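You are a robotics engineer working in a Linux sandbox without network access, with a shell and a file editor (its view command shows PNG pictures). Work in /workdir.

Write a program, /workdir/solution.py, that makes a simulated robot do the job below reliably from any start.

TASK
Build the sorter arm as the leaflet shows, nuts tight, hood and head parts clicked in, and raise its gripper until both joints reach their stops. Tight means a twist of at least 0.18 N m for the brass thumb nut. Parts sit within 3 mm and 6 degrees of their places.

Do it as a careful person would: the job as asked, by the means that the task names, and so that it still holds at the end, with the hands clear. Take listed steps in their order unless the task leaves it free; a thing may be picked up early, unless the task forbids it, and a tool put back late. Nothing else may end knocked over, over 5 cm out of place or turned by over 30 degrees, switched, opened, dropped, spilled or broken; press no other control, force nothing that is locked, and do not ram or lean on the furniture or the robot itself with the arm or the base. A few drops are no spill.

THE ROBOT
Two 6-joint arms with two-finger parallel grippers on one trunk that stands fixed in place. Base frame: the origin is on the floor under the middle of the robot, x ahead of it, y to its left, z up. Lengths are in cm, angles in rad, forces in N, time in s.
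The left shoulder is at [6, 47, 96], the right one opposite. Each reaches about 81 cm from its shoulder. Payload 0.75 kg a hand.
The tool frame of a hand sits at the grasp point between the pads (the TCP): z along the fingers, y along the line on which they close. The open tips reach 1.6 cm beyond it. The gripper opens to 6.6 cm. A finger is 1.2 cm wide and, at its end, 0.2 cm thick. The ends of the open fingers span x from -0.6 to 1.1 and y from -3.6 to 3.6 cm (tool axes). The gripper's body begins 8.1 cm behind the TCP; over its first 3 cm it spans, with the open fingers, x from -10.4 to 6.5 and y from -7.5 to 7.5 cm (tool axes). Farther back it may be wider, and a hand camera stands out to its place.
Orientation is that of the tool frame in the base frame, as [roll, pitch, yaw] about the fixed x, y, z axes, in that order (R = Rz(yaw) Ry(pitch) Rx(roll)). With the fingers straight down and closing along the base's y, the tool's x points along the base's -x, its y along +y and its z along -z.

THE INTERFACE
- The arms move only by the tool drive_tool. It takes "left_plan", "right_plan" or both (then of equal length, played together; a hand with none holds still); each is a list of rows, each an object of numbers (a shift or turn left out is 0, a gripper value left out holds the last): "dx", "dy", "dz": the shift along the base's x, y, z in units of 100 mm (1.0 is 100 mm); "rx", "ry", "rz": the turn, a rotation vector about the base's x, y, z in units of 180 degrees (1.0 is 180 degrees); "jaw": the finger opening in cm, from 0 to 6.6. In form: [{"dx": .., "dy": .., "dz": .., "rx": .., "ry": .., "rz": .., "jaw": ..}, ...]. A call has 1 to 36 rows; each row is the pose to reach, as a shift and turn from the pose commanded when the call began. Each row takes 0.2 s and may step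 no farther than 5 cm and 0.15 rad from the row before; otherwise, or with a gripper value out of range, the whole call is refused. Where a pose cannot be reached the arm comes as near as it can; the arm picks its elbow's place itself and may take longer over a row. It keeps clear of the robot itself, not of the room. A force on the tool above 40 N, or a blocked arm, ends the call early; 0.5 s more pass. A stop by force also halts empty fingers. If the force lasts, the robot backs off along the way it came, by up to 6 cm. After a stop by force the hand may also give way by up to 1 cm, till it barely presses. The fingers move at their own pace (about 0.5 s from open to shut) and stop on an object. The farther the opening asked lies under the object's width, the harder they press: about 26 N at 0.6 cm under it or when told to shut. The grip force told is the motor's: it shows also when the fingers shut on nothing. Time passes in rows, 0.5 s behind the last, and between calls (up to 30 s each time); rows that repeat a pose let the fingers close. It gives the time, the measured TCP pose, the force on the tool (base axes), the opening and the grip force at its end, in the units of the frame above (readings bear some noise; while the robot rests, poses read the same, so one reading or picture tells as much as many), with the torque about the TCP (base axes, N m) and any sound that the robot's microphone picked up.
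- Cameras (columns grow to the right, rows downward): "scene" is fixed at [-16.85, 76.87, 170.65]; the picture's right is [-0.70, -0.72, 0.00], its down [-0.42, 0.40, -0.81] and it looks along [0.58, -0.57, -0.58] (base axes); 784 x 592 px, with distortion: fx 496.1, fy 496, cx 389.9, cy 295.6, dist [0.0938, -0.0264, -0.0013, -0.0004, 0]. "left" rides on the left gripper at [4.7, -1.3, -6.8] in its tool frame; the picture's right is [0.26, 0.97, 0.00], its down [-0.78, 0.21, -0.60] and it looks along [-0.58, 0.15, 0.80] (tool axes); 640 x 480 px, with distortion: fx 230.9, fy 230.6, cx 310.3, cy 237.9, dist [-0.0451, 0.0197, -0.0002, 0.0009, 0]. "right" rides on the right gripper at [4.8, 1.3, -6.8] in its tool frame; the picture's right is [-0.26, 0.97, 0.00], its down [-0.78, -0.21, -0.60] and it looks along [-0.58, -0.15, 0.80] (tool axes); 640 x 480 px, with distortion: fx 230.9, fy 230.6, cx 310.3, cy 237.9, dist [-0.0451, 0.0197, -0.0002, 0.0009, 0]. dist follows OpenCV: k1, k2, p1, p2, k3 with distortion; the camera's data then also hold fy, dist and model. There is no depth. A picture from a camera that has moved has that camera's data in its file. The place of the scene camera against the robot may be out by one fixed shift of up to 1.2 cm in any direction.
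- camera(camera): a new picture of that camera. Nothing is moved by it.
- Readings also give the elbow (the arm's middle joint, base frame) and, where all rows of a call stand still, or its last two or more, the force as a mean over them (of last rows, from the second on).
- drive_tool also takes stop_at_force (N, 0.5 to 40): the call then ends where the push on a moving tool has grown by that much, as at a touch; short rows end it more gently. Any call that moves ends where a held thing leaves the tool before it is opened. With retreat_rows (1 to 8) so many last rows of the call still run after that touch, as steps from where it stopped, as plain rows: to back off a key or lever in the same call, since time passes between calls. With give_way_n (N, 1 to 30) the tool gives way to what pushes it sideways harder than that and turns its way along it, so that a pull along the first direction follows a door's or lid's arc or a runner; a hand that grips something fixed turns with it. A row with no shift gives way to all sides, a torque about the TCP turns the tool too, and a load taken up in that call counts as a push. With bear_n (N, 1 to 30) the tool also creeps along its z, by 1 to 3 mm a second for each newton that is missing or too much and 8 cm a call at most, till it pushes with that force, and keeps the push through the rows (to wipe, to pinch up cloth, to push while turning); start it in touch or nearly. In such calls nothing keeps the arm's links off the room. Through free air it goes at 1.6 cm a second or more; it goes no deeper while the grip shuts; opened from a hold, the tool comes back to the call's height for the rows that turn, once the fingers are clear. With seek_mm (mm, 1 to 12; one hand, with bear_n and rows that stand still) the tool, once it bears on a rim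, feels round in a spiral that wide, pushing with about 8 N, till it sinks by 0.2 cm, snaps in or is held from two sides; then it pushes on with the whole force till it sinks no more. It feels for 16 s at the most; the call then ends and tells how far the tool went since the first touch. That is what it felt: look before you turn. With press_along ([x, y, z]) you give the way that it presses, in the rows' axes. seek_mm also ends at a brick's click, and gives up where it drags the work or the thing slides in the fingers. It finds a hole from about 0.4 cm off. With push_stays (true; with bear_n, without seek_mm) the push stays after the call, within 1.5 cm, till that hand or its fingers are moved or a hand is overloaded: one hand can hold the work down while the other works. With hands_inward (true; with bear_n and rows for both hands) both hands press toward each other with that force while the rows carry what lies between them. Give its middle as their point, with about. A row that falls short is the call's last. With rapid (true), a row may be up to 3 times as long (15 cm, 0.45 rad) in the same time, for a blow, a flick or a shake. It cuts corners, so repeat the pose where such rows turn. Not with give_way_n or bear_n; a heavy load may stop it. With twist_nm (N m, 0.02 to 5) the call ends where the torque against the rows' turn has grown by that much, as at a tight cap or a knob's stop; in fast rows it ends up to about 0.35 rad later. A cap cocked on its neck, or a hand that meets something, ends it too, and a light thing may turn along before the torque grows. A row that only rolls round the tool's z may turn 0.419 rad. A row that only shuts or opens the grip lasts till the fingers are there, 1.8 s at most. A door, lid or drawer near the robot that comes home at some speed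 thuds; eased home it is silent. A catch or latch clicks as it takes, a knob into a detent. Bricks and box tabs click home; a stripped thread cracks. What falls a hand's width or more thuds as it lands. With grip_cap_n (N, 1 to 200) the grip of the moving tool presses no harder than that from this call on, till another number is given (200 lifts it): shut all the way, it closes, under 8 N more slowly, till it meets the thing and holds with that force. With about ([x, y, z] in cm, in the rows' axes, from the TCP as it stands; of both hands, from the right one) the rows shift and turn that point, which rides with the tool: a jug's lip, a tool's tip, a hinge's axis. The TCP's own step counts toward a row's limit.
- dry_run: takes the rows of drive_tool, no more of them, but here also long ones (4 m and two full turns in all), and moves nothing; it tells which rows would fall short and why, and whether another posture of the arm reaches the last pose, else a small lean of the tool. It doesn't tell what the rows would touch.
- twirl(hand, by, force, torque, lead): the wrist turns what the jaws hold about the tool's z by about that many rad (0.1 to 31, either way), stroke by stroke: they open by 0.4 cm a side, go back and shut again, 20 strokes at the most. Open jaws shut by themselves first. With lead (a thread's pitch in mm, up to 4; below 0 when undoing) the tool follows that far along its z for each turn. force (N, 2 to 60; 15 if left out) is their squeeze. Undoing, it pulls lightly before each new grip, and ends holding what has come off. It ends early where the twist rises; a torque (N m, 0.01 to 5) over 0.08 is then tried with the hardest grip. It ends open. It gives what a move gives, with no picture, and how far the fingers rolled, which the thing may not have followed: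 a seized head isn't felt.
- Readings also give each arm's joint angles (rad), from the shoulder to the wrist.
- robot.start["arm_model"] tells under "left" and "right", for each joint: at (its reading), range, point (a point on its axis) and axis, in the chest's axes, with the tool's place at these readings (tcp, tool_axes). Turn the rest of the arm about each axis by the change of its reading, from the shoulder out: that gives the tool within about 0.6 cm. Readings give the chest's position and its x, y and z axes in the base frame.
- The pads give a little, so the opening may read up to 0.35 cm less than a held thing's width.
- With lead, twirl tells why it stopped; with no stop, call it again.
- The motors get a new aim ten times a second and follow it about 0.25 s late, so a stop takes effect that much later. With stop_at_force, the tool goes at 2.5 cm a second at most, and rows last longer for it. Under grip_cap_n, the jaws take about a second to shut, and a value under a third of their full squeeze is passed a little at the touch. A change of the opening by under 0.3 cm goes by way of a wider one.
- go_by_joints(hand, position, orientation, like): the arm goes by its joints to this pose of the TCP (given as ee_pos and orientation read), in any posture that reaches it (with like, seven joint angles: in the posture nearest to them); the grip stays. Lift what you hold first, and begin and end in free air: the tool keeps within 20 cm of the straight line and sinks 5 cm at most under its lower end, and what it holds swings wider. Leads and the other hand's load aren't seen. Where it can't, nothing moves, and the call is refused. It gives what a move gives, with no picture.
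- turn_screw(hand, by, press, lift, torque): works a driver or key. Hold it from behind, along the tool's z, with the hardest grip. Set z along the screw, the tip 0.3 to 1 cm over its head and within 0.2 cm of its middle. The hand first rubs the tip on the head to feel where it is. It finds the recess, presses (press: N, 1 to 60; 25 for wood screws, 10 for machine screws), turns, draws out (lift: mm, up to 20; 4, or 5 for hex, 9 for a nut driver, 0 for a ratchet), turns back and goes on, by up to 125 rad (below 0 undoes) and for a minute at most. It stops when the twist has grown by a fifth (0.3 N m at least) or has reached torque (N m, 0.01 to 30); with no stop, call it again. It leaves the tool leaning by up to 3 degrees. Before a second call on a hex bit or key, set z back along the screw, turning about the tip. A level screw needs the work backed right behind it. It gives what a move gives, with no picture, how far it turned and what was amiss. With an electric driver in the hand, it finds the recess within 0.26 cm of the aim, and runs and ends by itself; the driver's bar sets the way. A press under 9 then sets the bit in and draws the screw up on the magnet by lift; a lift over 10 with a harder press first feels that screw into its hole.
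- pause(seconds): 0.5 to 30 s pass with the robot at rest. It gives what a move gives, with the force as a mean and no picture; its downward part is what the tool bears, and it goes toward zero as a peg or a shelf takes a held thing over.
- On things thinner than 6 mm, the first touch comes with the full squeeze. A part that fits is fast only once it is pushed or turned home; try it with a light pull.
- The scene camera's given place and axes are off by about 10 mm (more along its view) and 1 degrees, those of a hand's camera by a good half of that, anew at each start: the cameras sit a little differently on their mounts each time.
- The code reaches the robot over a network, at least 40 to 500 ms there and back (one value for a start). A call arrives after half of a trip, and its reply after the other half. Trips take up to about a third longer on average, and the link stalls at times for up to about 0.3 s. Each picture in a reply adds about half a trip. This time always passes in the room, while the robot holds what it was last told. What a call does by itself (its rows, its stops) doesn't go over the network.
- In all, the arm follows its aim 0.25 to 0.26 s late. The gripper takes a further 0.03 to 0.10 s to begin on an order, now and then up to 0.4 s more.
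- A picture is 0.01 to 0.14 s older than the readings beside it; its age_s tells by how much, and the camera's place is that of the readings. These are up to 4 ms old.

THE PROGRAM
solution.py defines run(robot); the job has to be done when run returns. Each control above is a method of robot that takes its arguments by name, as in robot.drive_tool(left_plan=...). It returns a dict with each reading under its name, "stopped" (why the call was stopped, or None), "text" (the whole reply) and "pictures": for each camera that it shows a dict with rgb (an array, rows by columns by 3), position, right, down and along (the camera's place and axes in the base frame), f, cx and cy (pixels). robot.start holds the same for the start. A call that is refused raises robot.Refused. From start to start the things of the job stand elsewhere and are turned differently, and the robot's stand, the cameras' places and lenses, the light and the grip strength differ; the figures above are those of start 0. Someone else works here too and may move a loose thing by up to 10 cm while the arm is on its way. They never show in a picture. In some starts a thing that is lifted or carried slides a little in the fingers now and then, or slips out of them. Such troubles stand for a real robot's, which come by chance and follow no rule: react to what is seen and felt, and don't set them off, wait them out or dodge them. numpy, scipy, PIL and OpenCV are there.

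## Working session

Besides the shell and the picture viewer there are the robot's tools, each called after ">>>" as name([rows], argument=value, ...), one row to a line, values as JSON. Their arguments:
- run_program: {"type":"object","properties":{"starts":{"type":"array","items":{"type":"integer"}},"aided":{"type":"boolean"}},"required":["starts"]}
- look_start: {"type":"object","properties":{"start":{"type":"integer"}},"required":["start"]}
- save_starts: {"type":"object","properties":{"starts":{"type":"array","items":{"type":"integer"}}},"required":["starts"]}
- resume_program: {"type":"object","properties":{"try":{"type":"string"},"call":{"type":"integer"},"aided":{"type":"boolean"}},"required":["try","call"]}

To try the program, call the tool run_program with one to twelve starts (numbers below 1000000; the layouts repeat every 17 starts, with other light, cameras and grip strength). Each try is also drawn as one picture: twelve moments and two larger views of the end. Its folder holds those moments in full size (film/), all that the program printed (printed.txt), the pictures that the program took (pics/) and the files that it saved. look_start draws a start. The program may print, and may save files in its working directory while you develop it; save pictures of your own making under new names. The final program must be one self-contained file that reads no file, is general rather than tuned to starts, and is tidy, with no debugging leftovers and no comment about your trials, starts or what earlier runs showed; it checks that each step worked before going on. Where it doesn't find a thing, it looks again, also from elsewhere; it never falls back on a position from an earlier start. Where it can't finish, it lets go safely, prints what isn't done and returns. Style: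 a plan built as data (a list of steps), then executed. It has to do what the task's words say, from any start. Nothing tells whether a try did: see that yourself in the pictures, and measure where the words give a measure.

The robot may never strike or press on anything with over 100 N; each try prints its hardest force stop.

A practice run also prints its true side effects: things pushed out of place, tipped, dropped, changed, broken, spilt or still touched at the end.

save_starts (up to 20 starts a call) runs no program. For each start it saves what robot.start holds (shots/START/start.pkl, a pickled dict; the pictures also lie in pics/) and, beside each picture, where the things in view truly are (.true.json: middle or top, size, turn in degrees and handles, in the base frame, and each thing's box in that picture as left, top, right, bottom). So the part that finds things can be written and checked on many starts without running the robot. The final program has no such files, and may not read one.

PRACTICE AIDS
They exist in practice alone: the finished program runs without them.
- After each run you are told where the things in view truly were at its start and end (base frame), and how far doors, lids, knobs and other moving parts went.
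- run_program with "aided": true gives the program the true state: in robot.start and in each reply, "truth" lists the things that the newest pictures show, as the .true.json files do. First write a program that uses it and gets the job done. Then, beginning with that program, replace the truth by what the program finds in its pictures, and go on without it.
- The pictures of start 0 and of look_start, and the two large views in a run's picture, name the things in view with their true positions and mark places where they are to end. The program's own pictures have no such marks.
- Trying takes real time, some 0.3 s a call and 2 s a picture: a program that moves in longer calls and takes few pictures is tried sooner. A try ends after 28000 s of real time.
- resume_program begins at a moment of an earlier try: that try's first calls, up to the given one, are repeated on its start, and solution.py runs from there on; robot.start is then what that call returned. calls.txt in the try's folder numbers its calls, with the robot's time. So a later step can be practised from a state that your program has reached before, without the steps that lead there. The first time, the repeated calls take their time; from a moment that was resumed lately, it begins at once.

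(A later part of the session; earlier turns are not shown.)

```bash
cd /workdir; ls; wc -l src/* dev/*; cat mk.sh; cat src/a_kin.py src/b_solid.py
```

```text
__pycache__
dev
mk.sh
pics
runs
shots
solution.py
src
src_bak1
src_bak2
start0
v
   143 src/a_kin.py
   140 src/b_solid.py
   193 src/c_models.py
   221 src/d_vision.py
   228 src/e_arm.py
   366 src/f_world.py
   322 src/g_plan.py
   496 src/h_skills.py
    52 src/i_main.py
    85 dev/aid.py
    25 dev/an1.py
    15 dev/an2.py
    21 dev/an3.py
    14 dev/an4.py
    25 dev/an5.py
    12 dev/an6.py
    83 dev/ba0.py
    99 dev/basefit.pkl
    87 dev/basefit2.pkl
    13 dev/body1.py
    12 dev/calls.py
    10 dev/cams005.pkl
  1226 dev/colours.pkl
    18 dev/crops.py
    10 dev/e1.py
    19 dev/e2.py
    34 dev/e3.py
    16 dev/e4.py
    36 dev/e5.py
    18 dev/e6.py
    31 dev/e7.py
    25 dev/e8.py
     5 dev/ed.py
    13 dev/err1.py
    19 dev/err2.py
    10 dev/fing0.py
    44 dev/fing1.py
    11 dev/fing2.py
    50 dev/fing3.py
    19 dev/fitbase.py
    27 dev/fitbase2.py
    30 dev/fitparts.py
    33 dev/fr1.py
     5 dev/fr2.py
    34 dev/fr3.py
     4 dev/full.py
    27 dev/geo.py
    20 dev/lag1.py
    55 dev/layouts.pkl
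    17 dev/leaf.py
   136 dev/lib.py
    31 dev/log.py
     9 dev/m1.py
    68 dev/m2.py
    70 dev/m3.py
    14 dev/m4.py
    10 dev/mklay.py
    46 dev/models0.py
    41 dev/models1.py
     0 dev/mount16.pkl
    19 dev/n1.py
    12 dev/n2.py
     7 dev/pk.py
    24 dev/plot.py
    12 dev/rd.py
    17 dev/replay.py
    12 dev/sb.py
    17 dev/sheet.py
    19 dev/show.py
    14 dev/t1.py
    11 dev/t10.py
     3 dev/t11.py
     7 dev/t2.py
    16 dev/t3.py
    17 dev/t4.py
    26 dev/t5.py
    11 dev/t6.py
    20 dev/t7.py
     9 dev/t8.py
    22 dev/t9.py
     9 dev/u1.py
    16 dev/u2.py
     7 dev/u3.py
    10 dev/v1.py
     9 dev/v2.py
    36 dev/xl2.py
    57 dev/xlib.py
    11 dev/z1.py
    13 dev/z2.py
    14 dev/z3.py
    17 dev/zoom.py
  5437 total
#!/bin/bash
# usage: [R=run:call] mk.sh <letters> <dev files...>
cd /workdir; L=$1; shift
cat $(for c in $(echo $L | fold -w1); do ls src/${c}_*.py; done) dev/log.py dev/aid.py $(for f in "$@"; do echo dev/$f.py; done) > solution.py
if [ -n "$R" ]; then echo "_RESUME_AT = ${R#*:}; _RESUME = '$(base64 -w0 runs/${R%:*}/ck/${R#*:}.pkl)'" >> solution.py; else echo "_RESUME = None" >> solution.py; fi
python -m py_compile solution.py && wc -l solution.py
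import functools
import itertools
import math
from collections import Counter
from dataclasses import dataclass, replace

import cv2
import numpy as np
from scipy.spatial import cKDTree
from scipy.spatial.transform import Rotation

DEG = math.pi / 180
UP = np.array([0, 0, 1.0])
DOWN = np.diag([-1.0, 1.0, -1.0])


# ---------------------------------------------------------------- rigid motions

def rot(vector):
    """Rotation matrix of a rotation vector."""
    return cv2.Rodrigues(np.asarray(vector, float).reshape(3, 1).copy())[0]


def rotvec(matrix):
    return Rotation.from_matrix(matrix[:3, :3]).as_rotvec()


def rot_x(a):
    c, s = math.cos(a), math.sin(a)
    return np.array([[1, 0, 0], [0, c, -s], [0, s, c]])


def rot_y(a):
    c, s = math.cos(a), math.sin(a)
    return np.array([[c, 0, s], [0, 1, 0], [-s, 0, c]])


def rot_z(a):
    c, s = math.cos(a), math.sin(a)
    return np.array([[c, -s, 0], [s, c, 0], [0, 0, 1]])


def pose(place=(0, 0, 0), axes=None):
    result = np.eye(4)
    result[:3, 3] = place
    if axes is not None:
        result[:3, :3] = axes
    return result


def inv(frame):
    return pose(-frame[:3, :3].T @ frame[:3, 3], frame[:3, :3].T)


def apply(frame, points):
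    return np.asarray(points, float) @ frame[:3, :3].T + frame[:3, 3]


def shifted(frame, by):
    return pose(frame[:3, 3] + by, frame[:3, :3])


def raised(frame, height):
    return shifted(frame, height * UP)


def nudged(frame, step):
    """The frame shifted by step[:3] and turned about its own origin by step[3:] (outer axes)."""
    return pose(frame[:3, 3] + step[:3], rot(step[3:]) @ frame[:3, :3])


def difference(frame, reference):
    """The step that nudges reference into frame."""
    return np.r_[frame[:3, 3] - reference[:3, 3], rotvec(frame[:3, :3] @ reference[:3, :3].T)]


def yaw_of(frame):
    return math.atan2(frame[1, 0], frame[0, 0])


def tilt_of(frame):
    return math.acos(max(-1.0, min(1.0, frame[2, 2])))


def norm(vector):
    return float(np.linalg.norm(vector))


def unit(vectors):
    vectors = np.asarray(vectors, float)
    return vectors / np.maximum(np.linalg.norm(vectors, axis=-1, keepdims=True), 1e-12)


# ---------------------------------------------------------------- arm kinematics

UPPER_ARM, ELBOW_SKEW, FOREARM, HAND = 30.594, 0.1974, 30.0, 20.0
JOINT_LOW = np.array([-3.05, -1.81, 0.04, -3.05, -1.83, -3.05])
JOINT_HIGH = np.array([3.05, 1.22, 2.68, 3.05, 2.19, 3.05])


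class Chain:
    """Waist, shoulder, elbow and a three-joint wrist; the left arm mirrors the right one."""

    def __init__(self, shoulder, sign):
        self.shoulder = np.array(shoulder, float)
        self.sign = sign

    def links(self, q):
        """Tool pose, and a point on each joint's axis and that axis."""
        s = self.sign
        waist = rot_z(s * q[0])
        elbow = self.shoulder + UPPER_ARM * waist @ rot_y(q[1] + ELBOW_SKEW)[:, 2]
        forearm = waist @ rot_y(q[1] + q[2]) @ rot_z(s * q[3])
        wrist = elbow + FOREARM * forearm[:, 2]
        hand = forearm @ rot_y(q[4]) @ rot_z(s * q[5])
        points = np.array([self.shoulder, self.shoulder, elbow, wrist, wrist, wrist])
        axes = np.array([s * waist[:, 2], waist[:, 1], waist[:, 1], s * forearm[:, 2], forearm[:, 1], s * hand[:, 2]])
        return pose(wrist + HAND * hand[:, 2], hand), points, axes

    def forward(self, q):
        return self.links(q)[0]

    def jacobian(self, q):
        tool, points, axes = self.links(q)
        return np.c_[np.cross(axes, tool[:3, 3] - points), axes].T

    def stretch(self, tool):
        """Distance from the shoulder to the wrist."""
        return norm(tool[:3, 3] - HAND * tool[:3, 2] - self.shoulder)

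    def inverse(self, tool, near=None):
        """Joint angles with the elbow up and the wrist bent forward; out of reach the arm points at the place."""
        x, y, z = tool[:3, 3] - HAND * tool[:3, 2] - self.shoulder
        span = min(math.sqrt(x * x + y * y + z * z), UPPER_ARM + FOREARM - 1e-6)
        bend = math.acos(max(-1.0, (span ** 2 - UPPER_ARM ** 2 - FOREARM ** 2) / (2 * UPPER_ARM * FOREARM)))
        lean = math.atan2(math.hypot(x, y), z) - math.atan2(FOREARM * math.sin(bend), UPPER_ARM + FOREARM * math.cos(bend))
        heading = math.atan2(y, x)
        m = (rot_z(heading) @ rot_y(lean + bend)).T @ tool[:3, :3]
        q = np.array([self.sign * heading, lean - ELBOW_SKEW, bend + ELBOW_SKEW, self.sign * math.atan2(m[1, 2], m[0, 2]),
                      math.acos(min(1.0, max(-1.0, m[2, 2]))), self.sign * math.atan2(m[2, 1], -m[2, 0])])
        if near is not None:
            q[[3, 5]] += 2 * math.pi * np.round((near - q)[[3, 5]] / (2 * math.pi))
        return q


# ---------------------------------------------------------------- solids made of convex pieces

NOTHING, PLAIN, METAL, WOOD, ORANGE, BRASS, BLACK, WHITE, BLUE, GREEN, YELLOW, RED, GLASS, FINGER, HOLE, KNURL = range(16)


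def rectangle(x, y, z):
    return np.array([(x[0], y[0], z), (x[1], y[0], z), (x[1], y[1], z), (x[0], y[1], z)], float)


def box(material, x, y, z):
    """A piece is (material, one end's outline, the other end's outline, whether its sides are round).
    A single number for x or y is half the width about zero."""
    x, y = [(-a, a) if np.isscalar(a) else a for a in (x, y)]
    return material, rectangle(x, y, z[0]), rectangle(x, y, z[1]), False


def bevelled(material, x, y, height, bevel):
    def level(inset, z):
        a, b, c = x - inset, y - inset, bevel - 0.5 * inset
        return np.array([(a, b - c, z), (a - c, b, z), (c - a, b, z), (-a, b - c, z),
                         (-a, c - b, z), (c - a, -b, z), (a - c, -b, z), (a, c - b, z)])
    levels = level(bevel, 0), level(0, bevel), level(0, height - bevel), level(bevel, height)
    return [(material, low, high, False) for low, high in zip(levels, levels[1:])]


def slab(material, outline, axis, span):
    """A convex outline in the two other axes, drawn out along one axis."""
    return material, *[np.insert(np.array(outline, float), axis, level, axis=1) for level in span], False


def rod(material, start, end, radius, sides=16):
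    start, end = np.array(start, float), np.array(end, float)
    along = unit(end - start)
    first = unit(np.cross(along, (0, 1, 0) if abs(along[1]) < 0.9 else (1, 0, 0)))
    angles = np.arange(sides)[:, None] * 2 * math.pi / sides
    ring = (np.cos(angles) * first + np.sin(angles) * np.cross(along, first)) / math.cos(math.pi / sides) ** 0.67
    return material, start + radius * ring, end + radius * ring, True


def peg(material, x, y, z, radius, sides=16):
    return rod(material, (x, y, z[0]), (x, y, z[1]), radius, sides)


def moved(frame, pieces):
    return [(material, apply(frame, a), apply(frame, b), smooth) for material, a, b, smooth in pieces]


class Solid:
    def __init__(self, pieces):
        self.pieces = pieces
        corners, normals, anchors, edges, starts = [], [], [], [], []
        for index, (_, a, b, smooth) in enumerate(pieces):
            n, v, f = len(a), len(corners), len(normals)
            middle = (a.mean(0) + b.mean(0)) / 2
            sides = np.cross(np.roll(b, -1, 0) - a, b - np.roll(a, -1, 0))
            caps = [np.cross(e - e.mean(0), np.roll(e, -1, 0) - e.mean(0)).sum(0) for e in (a, b)]
            points = np.r_[a, a[:1], b[:1]]
            outward = unit(np.r_[sides, caps])
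            outward *= np.sign(((points - middle) * outward).sum(1))[:, None]
            starts.append(f)
            corners += [*a, *b]
            normals += list(outward)
            anchors += list(points)
            for i in range(n):
                j = (i + 1) % n
                edges += [(v + i, v + j, f + i, f + n, index, 0), (v + n + i, v + n + j, f + i, f + n + 1, index, 0),
                          (v + j, v + n + j, f + i, f + j, index, smooth)]
        self.corners, self.normals, self.edges = np.array(corners), np.array(normals), np.array(edges, int)
        self.offsets = (self.normals * anchors).sum(1)
        self.starts = np.array(starts)
        self.counts = np.diff(np.r_[self.starts, len(normals)])
        self.materials = np.array([p[0] for p in pieces])
        clouds = [np.r_[p[1], p[2]] for p in pieces]
        self.middles = np.array([(c.min(0) + c.max(0)) / 2 for c in clouds])
        self.radii = np.array([np.linalg.norm(c - m, axis=1).max() for c, m in zip(clouds, self.middles)])
        self.low, self.high = self.corners.min(0), self.corners.max(0)

    def planes(self, index):
        span = slice(self.starts[index], self.starts[index] + self.counts[index])
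        return self.normals[span], self.offsets[span]

    def cast(self, origin, rays):
        """Distance along each unit ray to the first piece that it meets, and that piece (-1: none)."""
        depth, piece = np.full(len(rays), np.inf), np.full(len(rays), -1)
        to = self.middles - origin
        along = rays @ to.T
        near = (to * to).sum(1) - along * np.abs(along) < self.radii ** 2
        for index in np.flatnonzero(near.any(0)):
            chosen = np.flatnonzero(near[:, index])
            normals, offsets = self.planes(index)
            rate = normals @ rays[chosen].T
            reach = (offsets - normals @ origin)[:, None] / np.where(rate == 0, 1e-12, rate)
            enter = np.where(rate < 0, reach, 0).max(0)
            hit = (enter < np.where(rate >= 0, reach, np.inf).min(0)) & (enter < depth[chosen])
            depth[chosen[hit]], piece[chosen[hit]] = enter[hit], index
        return depth, piece

    def distance(self, points, within=3.0):
        """How far each point lies outside the solid (a lower bound, at most within)."""
        result = np.full(len(points), float(within))
        close = np.flatnonzero(((points > self.low - within) & (points < self.high + within)).all(1))
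        if len(close):
            points = points[close]
            square = (points ** 2).sum(1)[:, None] - 2 * points @ self.middles.T + (self.middles ** 2).sum(1)
            near = square < (self.radii + within) ** 2
            for index in np.flatnonzero(near.any(0)):
                chosen = np.flatnonzero(near[:, index])
                normals, offsets = self.planes(index)
                gap = (normals @ points[chosen].T - offsets[:, None]).max(0)
                result[close[chosen]] = np.minimum(result[close[chosen]], gap)
        return result

    def points(self):
        """Points along all edges and in the middle of each piece, for clearance checks."""
        spacing = 0.6
        a, b = self.corners[self.edges[:, 0]], self.corners[self.edges[:, 1]]
        counts = np.ceil(np.linalg.norm(b - a, axis=1) / spacing).astype(int) + 1
        points = np.concatenate([np.linspace(p, q, n) for p, q, n in zip(a, b, counts)])
        return np.r_[self.middles, points[np.unique(np.round(points / (0.6 * spacing)), axis=0, return_index=True)[1]]]


def gap_between(solid, frame, other, within):
    """The clearance (at most within) between a solid at that pose in the other's frame, and the other."""
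    corners = apply(frame, solid.corners)
    if (corners.min(0) > other.high + within).any() or (corners.max(0) < other.low - within).any():
        return within
    return min(other.distance(apply(frame, solid.points), within).min(), solid.distance(apply(inv(frame), other.points), within).min())


def cast_all(things, rays):
    """things: (solid, pose in the camera's frame). Gives depth, material and the number of the thing."""
    depth, material, which = np.full(len(rays), np.inf), np.zeros(len(rays), int), np.full(len(rays), -1)
    for number, (solid, frame) in enumerate(things):
        reach, piece = solid.cast(inv(frame)[:3, 3], rays @ frame[:3, :3])
        nearer = reach < depth
        depth[nearer], material[nearer], which[nearer] = reach[nearer], solid.materials[piece[nearer]], number
    return depth, material, which
```

```bash
cd /workdir; cat src/c_models.py src/d_vision.py
```

```text
# ---------------------------------------------------------------- the hand, the kit's base and its parts

def finger_pieces():
    def wedge(outline, thickness):
        inner = np.array([(x, 0.1 * (TIP - z), z) for x, z in outline])
        return FINGER, inner, inner + [(0, thickness(z), 0) for _, z in outline], False
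    return [wedge([(0.03, TIP), (1.03, TIP), (2.16, -3.9), (-2.41, -5.1)], lambda z: 0.165 + 0.318 * (TIP - z)),
            wedge([(1.9, -3.55), (2.69, -4.26), (2.93, -4.7), (2.93, -5.1), (2.64, -5.55), (2.08, -5.75), (-1.8, -5.8),
                   (-2.26, -5.55), (-2.41, -5.1)], lambda z: 1.87),
            box(FINGER, (-1.71, 2.08), (0.76, 2.6), (-8.1, -5.8))]


@functools.lru_cache(maxsize=64)
def fingers(gap):
    one = moved(pose((0, gap / 2, 0)), finger_pieces())
    return Solid(one + moved(pose(axes=np.diag([1, -1, 1])), one))


@functools.lru_cache(maxsize=64)
def padded_fingers(gap):
    return Solid(fingers(gap).pieces + [box(FINGER, 0.6, (s * gap / 2, s * (gap / 2 + 0.2)), (0, TIP)) for s in (1, -1)])


TIP, WIDE_OPEN = 1.6, 6.6
HAND_BODY = Solid([box(FINGER, (-1.9, 2.4), 7.6, (-11.2, -8.1)), box(FINGER, (4.2, 6.5), 2.2, (-9.6, -7.0)),
                   box(FINGER, (1.7, 6.0), 2.0, (-13.5, -9.6)), box(FINGER, (-7.0, 1.7), 1.8, (-15.0, -11.2)),
                   slab(FINGER, [(-8.4, -10.0), (-10.4, -10.4), (-12.7, -13.0), (-11.0, -15.5), (-6.3, -15.0), (-6.3, -11.4)], 1, (-2.4, 2.4)),
                   peg(FINGER, 0, 0, (-24, -15), 4.2, 8)])


def wall(axis, inner, outward, span, z, thickness=0.27):
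    """A pocket's wall with its lead-in."""
    outer = inner + outward * thickness
    return slab(ORANGE, [(inner, z[0]), (outer, z[0]), (outer, z[1] - 0.08), (inner + outward * 0.255, z[1]), (inner, z[1] - 0.24)],
                axis, span)


def pocket(x, y, half_x, half_y, z):
    return [piece for s in (1, -1) for piece in (wall(1, x + s * half_x, s, (y - half_y - 0.27, y + half_y + 0.27), z),
                                                 wall(0, y + s * half_y, s, (x - half_x - 0.27, x + half_x + 0.27), z))]


# The base's frame: origin under the middle of its board, FEET above the desk; x toward the head, z up.
DESK, FEET = 75.0, 0.6
BOARD_TOP, DECK_TOP, POST_TOP, HEAD_TOP = 1.5, 6.7, 9.25, 9.2
TURRET_X, ARM_Y, POST_X, POST_Y, PAD_X, FRONT_Y = -8.75, 1.0, 5.25, 5.82, 2.29, -6.0
SHOULDER_PIVOT, ELBOW_PIVOT = np.array([TURRET_X, ARM_Y, 10.2]), np.array([1.25, ARM_Y, 18.6])
JOINT_RANGES, HEAD_MIDDLE = np.array([30, 25]) * DEG, np.array([13.5, ARM_Y, 10.0])
TUBE_AXIS, TUBE_RADIUS = unit((0.62, 0, -0.785)), 0.95


def base_pieces():
    x, y = TURRET_X, ARM_Y
    pieces = [box(WOOD, 18.25, 9, (0, BOARD_TOP)), box(WOOD, (12, 13.9), (y - 1, y + 1), (BOARD_TOP, HEAD_TOP - 0.4)),
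              box(METAL, (x - 4.4, x + 4.4), (y - 4.66, y + 4.66), (DECK_TOP - 0.4, DECK_TOP)),
              peg(PLAIN, x, y, (BOARD_TOP, DECK_TOP - 0.4), 4.0),
              box(ORANGE, (PAD_X - 3.31, PAD_X + 3.31), (FRONT_Y - 2.11, FRONT_Y + 2.11), (BOARD_TOP, 1.9)),
              *pocket(-15.35, 0, 1.09, 2.1, (BOARD_TOP, 3.4)), *pocket(11.76, FRONT_Y, 3.53, 1.77, (BOARD_TOP, 2.31))]
    for s in (1, -1):
        pieces += [box(METAL, (x - 6.02, x + 6.02), (y + s * 4.66, y + s * 7.82), (DECK_TOP - 0.4, DECK_TOP)),
                   wall(0, y + s * 7.49, s, (x - 2.57, x + 2.57), (DECK_TOP, 7.43), 0.32),
                   slab(PLAIN, [(x - 2.7, DECK_TOP), (x + 2.7, DECK_TOP), (x + 2, 11.5), (x + 1, 12.6), (x, 12.85), (x - 1, 12.6),
                                (x - 2, 11.5)], 1, (y + s * 1.9, y + s * 2.25)),
                   peg(BRASS, PAD_X + s * 2.5, FRONT_Y + s * 1.2, (1.9, 2.4), 0.34, 10),
                   peg(BRASS, PAD_X + s * 2.5, FRONT_Y + s * 1.2, (2.4, 2.87), 0.17, 10)]
        for u, top in ((-1, 10.5), (1, 10.1)):
            pieces += [wall(1, x + u * 2.57, u, (y + s * near, y + s * far), (DECK_TOP, 7.92), 0.49)
                       for near, far in ((4.24, 7.52), (3.02, 3.71))]
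            pieces += [peg(METAL, x + u * POST_X, y + s * POST_Y, (DECK_TOP, POST_TOP), 0.6),
                       peg(METAL, x + u * POST_X, y + s * POST_Y, (POST_TOP, top), 0.29, 10)]
    return pieces


def upper_arm_pieces():
    outline = [(TURRET_X - 1.6, 10), (TURRET_X + 1, 8.9), (2.5, 17.5), (2.9, 18.9), (1.9, 20.1), (0.3, 19.8), (TURRET_X - 1.1, 11.4)]
    return [slab(PLAIN, outline, 1, (ARM_Y + s * 1.4, ARM_Y + s * 1.85)) for s in (1, -1)]


def forearm_pieces():
    pieces = [rod(PLAIN, ELBOW_PIVOT - 1.3 * TUBE_AXIS, ELBOW_PIVOT + 11.2 * TUBE_AXIS, 1.15),
              box(METAL, (6.9, 18.05), (ARM_Y - 1.9, ARM_Y + 1.9), (HEAD_TOP - 0.4, HEAD_TOP))]
    pieces += [box(PLAIN, (7.2, 8.9), (ARM_Y + s * 1.2, ARM_Y + s * 1.5), (HEAD_TOP, 11.1)) for s in (1, -1)]
    for x, half_x, half_y in ((10.6, 0.78, 1.53), (13.21, 0.73, 1.34), (16.23, 1.33, 1.63)):
        pieces += pocket(x, ARM_Y, half_x, half_y, (HEAD_TOP, 9.88))
    return pieces


def lifted(shares):
    """How the upper arm and the forearm have moved once their joints have gone these shares of the way to their stops."""
    upper, fore = (pose(pivot) @ pose(axes=rot_y(-angle)) @ pose(-pivot)
                   for pivot, angle in zip((SHOULDER_PIVOT, ELBOW_PIVOT), shares * JOINT_RANGES))
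    return upper, upper @ fore


def base_solid(shares):
    upper, fore = lifted(shares)
    return Solid(base_pieces() + moved(upper, upper_arm_pieces()) + moved(fore, forearm_pieces()))


BASE = base_solid(0)


# A part's frame: origin under the middle of its body, z up, x and y as the base's when it is in place.
def banded_servo(x, y, band, levels, ears, label):
    return [box(material, x, y, z) for material, z in zip((BLACK, band, BLACK), zip(levels, levels[1:]))] + [
        box(BLACK, *ears), box(METAL, x + 0.01, *label)]


def claw_pieces():
    outlines = ([(1.3, 0.63), (1.3, 1.35), (3.6, 2.09), (3.6, 1.41)], [(5.75, 0.42), (5.75, 0.77), (3.6, 2.09), (3.6, 1.41)])
    return [box(BLACK, 1.27, 1.54, (0, 2.1))] + [
        slab(METAL, np.array(outline) * (1, s), 2, (1.0, 1.7)) for outline in outlines for s in (1, -1)]


SHAPES = {
    'battery': bevelled(BLUE, 3.5, 1.68, 2.0, 0.14) + [box(WHITE, 2.63, 1.23, (1.9, 2.01))],
    'turret servo': banded_servo(0.99, 2.0, RED, (0, 0.9, 2.56, 3.65), (0.84, 2.7, (2.78, 3.03)), (1.44, (1.0, 2.3))) + [
        peg(WHITE, 0, 1.0, (4.1, 4.6), 1.15), peg(WHITE, 0, 1.0, (4.6, 6.0), 0.72)],
    'large servo': [box(BLACK, 2.49, 2.19, (0, 2.5)), box(BLACK, 3.3, (1.13, 1.41), (0.22, 2.28)),
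                    box(WHITE, 1.8, (-0.91, 0.6), (2.4, 2.51)), rod(METAL, (1.27, 2.6, 1.25), (1.27, 2.98, 1.25), 1.0)],
    'strap': [box(ORANGE, 6.2, 0.89, (0, 0.6))] + [peg(HOLE, s * POST_X, 0, (0.5, 0.605), 0.37, 10) for s in (1, -1)],
    'thumb nut': [peg(BRASS, 0, 0, (1.3, 1.405), 1.26, 24), peg(KNURL, 0, 0, (0.3, 1.4), 1.27, 24), peg(HOLE, 0, 0, (1.3, 1.41), 0.35, 10)],
    'servo board': [box(GREEN, 3.0, 1.79, (0, 0.16)), box(METAL, 0.9, 0.79, (0.16, 1.6)),
                    box(BLUE, (-2.81, -1.91), (0.02, 1.61), (0.16, 1.03)), box(BLACK, (1.41, 2.78), (-1.6, -0.96), (0.16, 0.9))] + [
        peg(HOLE, s * 2.5, s * 1.19, (0.06, 0.165), 0.23, 8) for s in (1, -1)],
    'hood': [box(GLASS, 3.6, 2.4, (0, 3.0))],
    'wrist servo': banded_servo(0.75, 1.48, BLUE, (0, 0.66, 1.97, 2.65), (0.61, 1.8, (2.02, 2.22)), (1.07, (0.75, 1.76))) + [
        peg(WHITE, 0, 0.74, (2.95, 3.2), 0.65)],
    'wrist camera': [box(YELLOW, 0.68, 1.28, (0, 4.38)), rod(HOLE, (0.68, 0, 3.4), (1.22, 0, 3.4), 0.66)],
    'claw': claw_pieces(),
}


@dataclass(frozen=True)
class Grip:
    """Where a part may be pinched: the closing line's yaw (degrees), the width there and spots for the fingertips."""
    yaws: tuple
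    width: float
    spots: tuple
    lean: int = 45
    cost: float = 0.0
    play: float = 0.2


class Kind:
    """A kind of part. It looks and fits the same after 1 / folds of a turn; it is spotted by its colour."""

    def __init__(self, name, colour, folds, grips, number=1):
        self.name, self.colour, self.folds, self.grips, self.number = name, colour, folds, grips, number
        self.solid = Solid(SHAPES[name])
        self.core = self.solid.middles[self.solid.materials == colour][0]
        self.radius = float(np.linalg.norm(self.solid.corners - self.core, axis=1).max())


KINDS = {kind.name: kind for kind in (
    Kind('battery', BLUE, 2, [Grip((90,), 3.36, ((0, 0, 1.0),))]),
    Kind('turret servo', BLACK, 1, [Grip((0, 45, 90, 135), 1.44, ((0, 1.0, 5.15),), play=0.85)]),
    Kind('large servo', BLACK, 1, [Grip((0,), 4.98, ((0, -0.3, 1.4), (0, -1.0, 1.4), (0, -1.6, 1.4)))], number=2),
    Kind('strap', ORANGE, 2, [Grip((90,), 1.78, ((0, 0, 0.08),), lean=30)], number=2),
    Kind('thumb nut', BRASS, 36, [Grip((0, 30, 60, 90, 120, 150), 2.54, ((0, 0, 0.3),), lean=15)], number=2),
    Kind('servo board', GREEN, 1, [Grip((0,), 1.8, ((0, 0, 0.5),)), Grip((90,), 1.58, ((0, 0, 0.5),))]),
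    Kind('hood', GLASS, 2, [Grip((90,), 4.8, tuple((x, 0, 2.0) for x in (0, -2.0, 2.0, -2.7, 2.7)))]),
    Kind('wrist servo', BLACK, 1, [Grip((0,), 1.5, ((0, 0, 1.2),)), Grip((90,), 3.6, ((0, 0, 1.4),), cost=1.0)]),
    Kind('wrist camera', YELLOW, 1, [Grip((90,), 2.56, ((0, 0, 2.4),))]),
    Kind('claw', BLACK, 1, [Grip((90,), 3.08, ((0, 0, 0.9),))]))}


@dataclass(frozen=True)
class Seat:
    """A part's place on the base; entry is the height above it at which the part meets its guide."""
    kind: str
    place: tuple
    entry: float
    yaw: float = 0.0
    threaded: bool = False
    clicks: bool = False

    @property
    def frame(self):
        return pose(self.place, rot_z(self.yaw * DEG))


BATTERY_BAY = Seat('battery', (11.76, FRONT_Y, BOARD_TOP), 0.81)
TURRET_POCKET = Seat('turret servo', (-15.35, 0, BOARD_TOP), 1.9)
CRADLES = [Seat('large servo', (TURRET_X, ARM_Y + s * 5.25, DECK_TOP), 1.22, 90 + s * 90) for s in (1, -1)]
STRAP_POSTS = [Seat('strap', (TURRET_X, ARM_Y + s * POST_Y, POST_TOP), 1.25) for s in (1, -1)]
STUDS = [Seat('thumb nut', (TURRET_X - POST_X, ARM_Y + s * POST_Y, POST_TOP + 0.6), 0.65, threaded=True) for s in (1, -1)]
BOARD_PINS = Seat('servo board', (PAD_X, FRONT_Y, 2.4), 0.47)
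HOOD_PAD = Seat('hood', (PAD_X, FRONT_Y, BOARD_TOP), 2.5, clicks=True)
HEAD_POCKETS = [Seat(kind, (x, ARM_Y, HEAD_TOP), 0.68, clicks=True)
                for kind, x in (('wrist servo', 10.6), ('wrist camera', 13.21), ('claw', 16.23))]


# ---------------------------------------------------------------- pictures and model fitting

def ramp(value, zero, one):
    return np.clip((value - zero) / (one - zero), 0, 1)


def darkness(light):
    return ramp(np.log(light + 0.03), 0.2, -2.0)


def golden(warm, sunny):
    return ramp(sunny, 0.20, 0.90) * ramp(warm, 0.58, 0.38) * ramp(warm, -0.45, -0.20)


# How much a colour looks like a material, from warm = log(R/G), sunny = log(G/B) and light (the desk: 0, 0, 1).
LOOKS = {
    ORANGE: lambda warm, sunny, light: ramp(warm, 0.17, 0.68) * ramp(sunny, 0.15, 0.55),
    BRASS: lambda warm, sunny, light: golden(warm, sunny) * ramp(light, 0.1, 0.6),
    KNURL: lambda warm, sunny, light: 0.5 * golden(warm, sunny) + 0.8 * darkness(light),
    YELLOW: lambda warm, sunny, light: golden(warm, sunny) * ramp(light, 0.1, 0.4),
    RED: lambda warm, sunny, light: ramp(warm, 0.35, 0.80) * ramp(sunny, 0.90, 0.50),
    BLUE: lambda warm, sunny, light: ramp(sunny, -0.25, -0.65) * ramp(warm, 0.0, -0.20),
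    GREEN: lambda warm, sunny, light: ramp(warm, -0.20, -0.65) * ramp(sunny, -0.15, 0.15),
    BLACK: lambda warm, sunny, light: ramp(np.log(light + 0.03), -0.35, -2.0) * ramp(np.hypot(warm, sunny), 1.05, 0.7),
    HOLE: lambda warm, sunny, light: 1.3 * darkness(light),
    WHITE: lambda warm, sunny, light: ramp(light, 0.40, 0.75) * ramp(np.hypot(warm, sunny), 0.45, 0.25),
    GLASS: lambda warm, sunny, light: ramp(warm, -0.03, -0.10) * ramp(light, 0.2, 0.3) * ramp(np.hypot(warm, sunny), 0.75, 0.55),
}


class Picture:
    """Geometry works in the camera's frame and in ideal picture coordinates (x/z, y/z)."""

    def __init__(self, data, tint=None):
        self.rgb = cv2.GaussianBlur(data['rgb'].astype(np.float32), (0, 0), 0.6)
        self.focal = float(data['f'])
        self.matrix = np.array([[data['f'], 0, data['cx']], [0, data.get('fy', data['f']), data['cy']], [0, 0, 1.0]])
        self.distortion = np.array(data.get('dist', np.zeros(5)), float)
        self.size = np.array(self.rgb.shape[1::-1])
        red, green, blue = np.moveaxis(np.log(self.rgb + 8), 2, 0)
        bright = self.rgb.max(2)
        warm, sunny, light = red - green, green - blue, bright / np.percentile(bright[::4, ::4], 85)
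        if tint is None:
            desk = (light > 0.8) & (np.hypot(warm, sunny) < 0.55)
            tint = np.median(warm[desk]), np.median(sunny[desk])
        self.tint = tint
        self.colours = warm - tint[0], sunny - tint[1], light
        self.maps = {}

    def looks(self, material):
        if material not in self.maps:
            self.maps[material] = LOOKS[material](*self.colours).astype(np.float32)
        return self.maps[material]

    def bare(self):
        """1 where the picture shows a light, even surface of the desk's colour."""
        warm, sunny, light = self.colours
        shade = cv2.GaussianBlur(np.log(light + 0.03), (0, 0), 1.0)
        slope = np.hypot(cv2.Sobel(shade, cv2.CV_32F, 1, 0), cv2.Sobel(shade, cv2.CV_32F, 0, 1)) / 8
        return ((light > 0.45) & (np.hypot(warm, sunny) < 0.16) & (slope < 0.035)).astype(np.float32)

    def pixels(self, ideal):
        x, y = ideal[..., 0], ideal[..., 1]
        k1, k2, p1, p2, k3 = self.distortion
        r2 = np.minimum(x * x + y * y, 5.0)
        gain = 1 + r2 * (k1 + r2 * (k2 + r2 * k3))
        x, y = x * gain + 2 * p1 * x * y + p2 * (r2 + 2 * x * x), y * gain + p1 * (r2 + 2 * y * y) + 2 * p2 * x * y
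        return np.stack([x * self.matrix[0, 0] + self.matrix[0, 2], y * self.matrix[1, 1] + self.matrix[1, 2]], -1)

    def rays(self, pixels):
        ideal = cv2.undistortPoints(np.asarray(pixels, float).reshape(-1, 1, 2), self.matrix, self.distortion)
        return rays_of(ideal.reshape(-1, 2))

    def shows(self, points, margin=4):
        at = self.pixels(ideal_of(points))
        return (points[:, 2] > 1) & ((at >= margin) & (at <= self.size - 1 - margin)).all(1)


def ideal_of(points):
    return points[:, :2] / np.maximum(points[:, 2:], 1e-3)


def rays_of(ideal):
    return unit(np.c_[ideal, np.ones(len(ideal))])


def sample(image, pixels):
    pixels = pixels.astype(np.float32)
    return cv2.remap(image, pixels[..., 0], pixels[..., 1], cv2.INTER_LINEAR, borderMode=cv2.BORDER_REPLICATE)


class Outline:
    """Points on the visible edges of a posed solid, with the material on either side of each."""

    def __init__(self, picture, solid, frame, others=(), spacing=3.0):
        edges = solid.edges
        a, b = solid.corners[edges[:, 0]], solid.corners[edges[:, 1]]
        eye = inv(frame)[:3, 3]
        first, second = [((eye - a) * solid.normals[edges[:, k]]).sum(1) > 0 for k in (2, 3)]
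        a, b = apply(frame, a), apply(frame, b)
        usable = np.where(edges[:, 5] > 0, first != second, first | second)
        counts = np.linalg.norm(ideal_of(a) - ideal_of(b), axis=1) * picture.focal / spacing
        counts = np.minimum(counts + (np.arange(len(counts)) * 0.618) % 1, 90).astype(int) * usable
        edge = np.repeat(np.arange(len(edges)), counts)
        share = (np.arange(len(edge)) - (np.cumsum(counts) - counts)[edge] + 0.5) / counts[edge]
        points = a[edge] + (b - a)[edge] * share[:, None]
        side = unit(np.cross(points, (b - a)[edge]))
        outward = (solid.normals[edges[edge, 2]] + solid.normals[edges[edge, 3]]) @ frame[:3, :3].T
        side *= np.where((side * outward).sum(1) < 0, -1, 1)[:, None]
        keep = np.flatnonzero(picture.shows(points))
        ideal, normal = ideal_of(points[keep]), unit(side[keep, :2])
        step = normal * 1.3 / picture.focal
        depth, material, which = (v.reshape(3, -1) for v in cast_all(
            [(solid, frame), *others], rays_of(np.r_[ideal, ideal - step, ideal + step])))
        limit = np.linalg.norm(points[keep], axis=1) - 0.08
        covered = ((which[1:] > 0) & (depth[1:] < limit - 0.3)).any(0) | (material[1:] == FINGER).any(0) & (solid.materials[0] != FINGER)
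        good = (depth[0] > limit) & ~covered & (material[1] != material[2]) & (material[1:] != PLAIN).all(0)
        good = np.flatnonzero(good)
        good = np.delete(good, cKDTree(ideal[good]).query_pairs(0.55 * spacing / picture.focal, output_type='ndarray')[:, 1])
        keep = keep[good]
        self.edge, self.share, self.normal = edge[keep], share[keep], normal[good]
        self.points = apply(inv(frame), points[keep])
        self.inner, self.outer = (np.where(m == FINGER, BLACK, m) for m in material[1:, good])
        self.telling = np.isin(self.inner, list(LOOKS)).astype(int) + np.isin(self.outer, list(LOOKS))
        self.telling[(self.inner == WHITE) & (self.outer == NOTHING)] = 0

    def contrast(self, picture, pixels):
        """Inner material's look minus outer material's look at rows of pixels, a row for each point."""
        result = np.zeros(pixels.shape[:2], np.float32)
        for material in set(self.inner) | set(self.outer):
            if material in LOOKS:
                sign = (self.inner == material).astype(int) - (self.outer == material)
                rows = np.flatnonzero(sign * self.telling)
                if len(rows):
                    result[rows] += sign[rows, None] * sample(picture.looks(material), pixels[rows])
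        return result / np.maximum(self.telling, 1)[:, None]

    def measure(self, picture, frame, reach):
        """Offset (px) along each normal of the edge in the picture, and how good a match that edge is."""
        ideal = ideal_of(apply(frame, self.points))
        steps = np.arange(-reach - 2, reach + 3)
        pixels = picture.pixels(ideal[:, None] + self.normal[:, None] * steps[:, None] / picture.focal)
        colour = sample(picture.rgb, pixels)
        slope = np.linalg.norm(colour[:, 2:] - colour[:, :-2], axis=2)
        before, here, after = slope[:, :-2], slope[:, 1:-1], slope[:, 2:]
        contrast = self.contrast(picture, pixels)
        match = np.clip(1.5 * (contrast[:, :-4] - contrast[:, 4:]), 0, 1)
        match[self.telling == 0] = 0.3 if reach <= 3 else 0.15 if reach <= 6 else 0
        quality = match * ramp(here / (colour[:, 2:-2].max(2) + 60), 0.03, 0.11) * ((here >= before) & (here > after))
        best = (quality * np.exp(-0.7 * (steps[2:-2] / reach) ** 2)).argmax(1)
        rows = np.arange(len(best))
        before, here, after = before[rows, best], here[rows, best], after[rows, best]
        fraction = np.clip(0.5 * (after - before) / np.maximum(2 * here - before - after, 1e-3), -0.5, 0.5)
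        return best - reach + fraction, quality[rows, best]

    def best_shift(self, picture, frame, reach, step=2):
        """The shift in the picture (px) at which the materials match best, and the mean match there."""
        axis = np.arange(-reach, reach + 1, step)
        shifts = np.stack(np.meshgrid(axis, axis), -1).reshape(-1, 2)
        ideal = ideal_of(apply(frame, self.points))
        sides = [self.contrast(picture, picture.pixels(ideal + self.normal * k / picture.focal)[:, None] + shifts) for k in (-2, 2)]
        score = (sides[0] - sides[1]).sum(0) / max(np.count_nonzero(self.telling), 1)
        best = (score * (1 - 0.1 * (shifts ** 2).sum(1) / reach ** 2)).argmax()
        return shifts[best], float(score[best])


class Fit:
    """Fits a solid's pose in the camera's frame. The pose may leave the guess by a step (shift, turn) taken
    in the frame hinge, with the given standard deviations."""

    def __init__(self, picture, solid, guess, hinge, spread, others=(), search=0, reaches=(6, 4, 3, 2), spacing=3.0, start=np.zeros(6)):
        self.guess, self.hinge, self.step = guess, hinge, start
        self.prior = np.diag(1 / np.array(spread, float) ** 2)
        self.frame, self.information = self.placed(), self.prior
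        self.count = self.found = self.score = self.merit = self.evidence = 0
        if search:
            outline = Outline(picture, solid, self.frame, others, 1.5 * spacing)
            if np.count_nonzero(outline.telling) < 8:
                return
            shift, _ = outline.best_shift(picture, self.frame, search, 2 if search <= 24 else 3)
            self.solve(picture, outline, outline.normal @ shift, 0.2 * (outline.telling > 0), 20.0)
        for reach in reaches:
            self.outline = outline = Outline(picture, solid, self.frame, others, spacing)
            if len(outline.points) < 6:
                return
            offset, quality = outline.measure(picture, self.frame, reach)
            self.agree = (np.abs(self.solve(picture, outline, offset, quality, 0.3 * reach)) < 1.1) * ramp(quality, 0.05, 0.4)
        telling = outline.telling > 0
        self.count, self.found = np.count_nonzero(telling), float(self.agree[telling].sum())
        self.score = self.found / max(self.count, 1)
        self.merit = (self.found + self.agree[~telling].sum()) / max(self.count + 0.6 * np.count_nonzero(~telling), 1)
        self.evidence = self.agree.sum() - 0.4 * self.count - 0.25 * np.count_nonzero(~telling) - self.step @ self.prior @ self.step

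    def placed(self):
        return self.hinge @ pose(self.step[:3], rot(self.step[3:])) @ inv(self.hinge) @ self.guess

    def solve(self, picture, outline, offset, weight, tolerance):
        target = (ideal_of(apply(self.frame, outline.points)) * outline.normal).sum(1) * picture.focal + offset
        axes = self.hinge[:3, :3]
        for turn in range(5):
            points = apply(self.frame, outline.points)
            along = (ideal_of(points) * outline.normal).sum(1)
            error = target - along * picture.focal
            rate = np.c_[outline.normal, -along] * (picture.focal / points[:, 2:])
            arm = points - apply(self.hinge, self.step[:3])
            slopes = np.c_[rate @ axes, np.cross(arm, rate) @ axes]
            weighted = slopes.T * (0.6 * weight / (1 + (error / (tolerance * max(1, 3 - turn))) ** 2) ** 2)
            self.information = weighted @ slopes + self.prior
            change = np.linalg.solve(self.information, weighted @ error - self.prior @ self.step)
            self.step = np.r_[self.step[:3] + change[:3], rotvec(rot(change[3:]) @ rot(self.step[3:]))]
            self.frame = self.placed()
        return error - slopes @ change

    def doubt(self, point):
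        """Standard deviation, along the hinge's axes, of a point given in the camera's frame."""
        arm = apply(inv(self.hinge), point) - self.step[:3]
        slopes = np.c_[np.eye(3), np.cross(np.eye(3), arm).T]
        return np.sqrt(np.diag(slopes @ np.linalg.inv(self.information) @ slopes.T))
```

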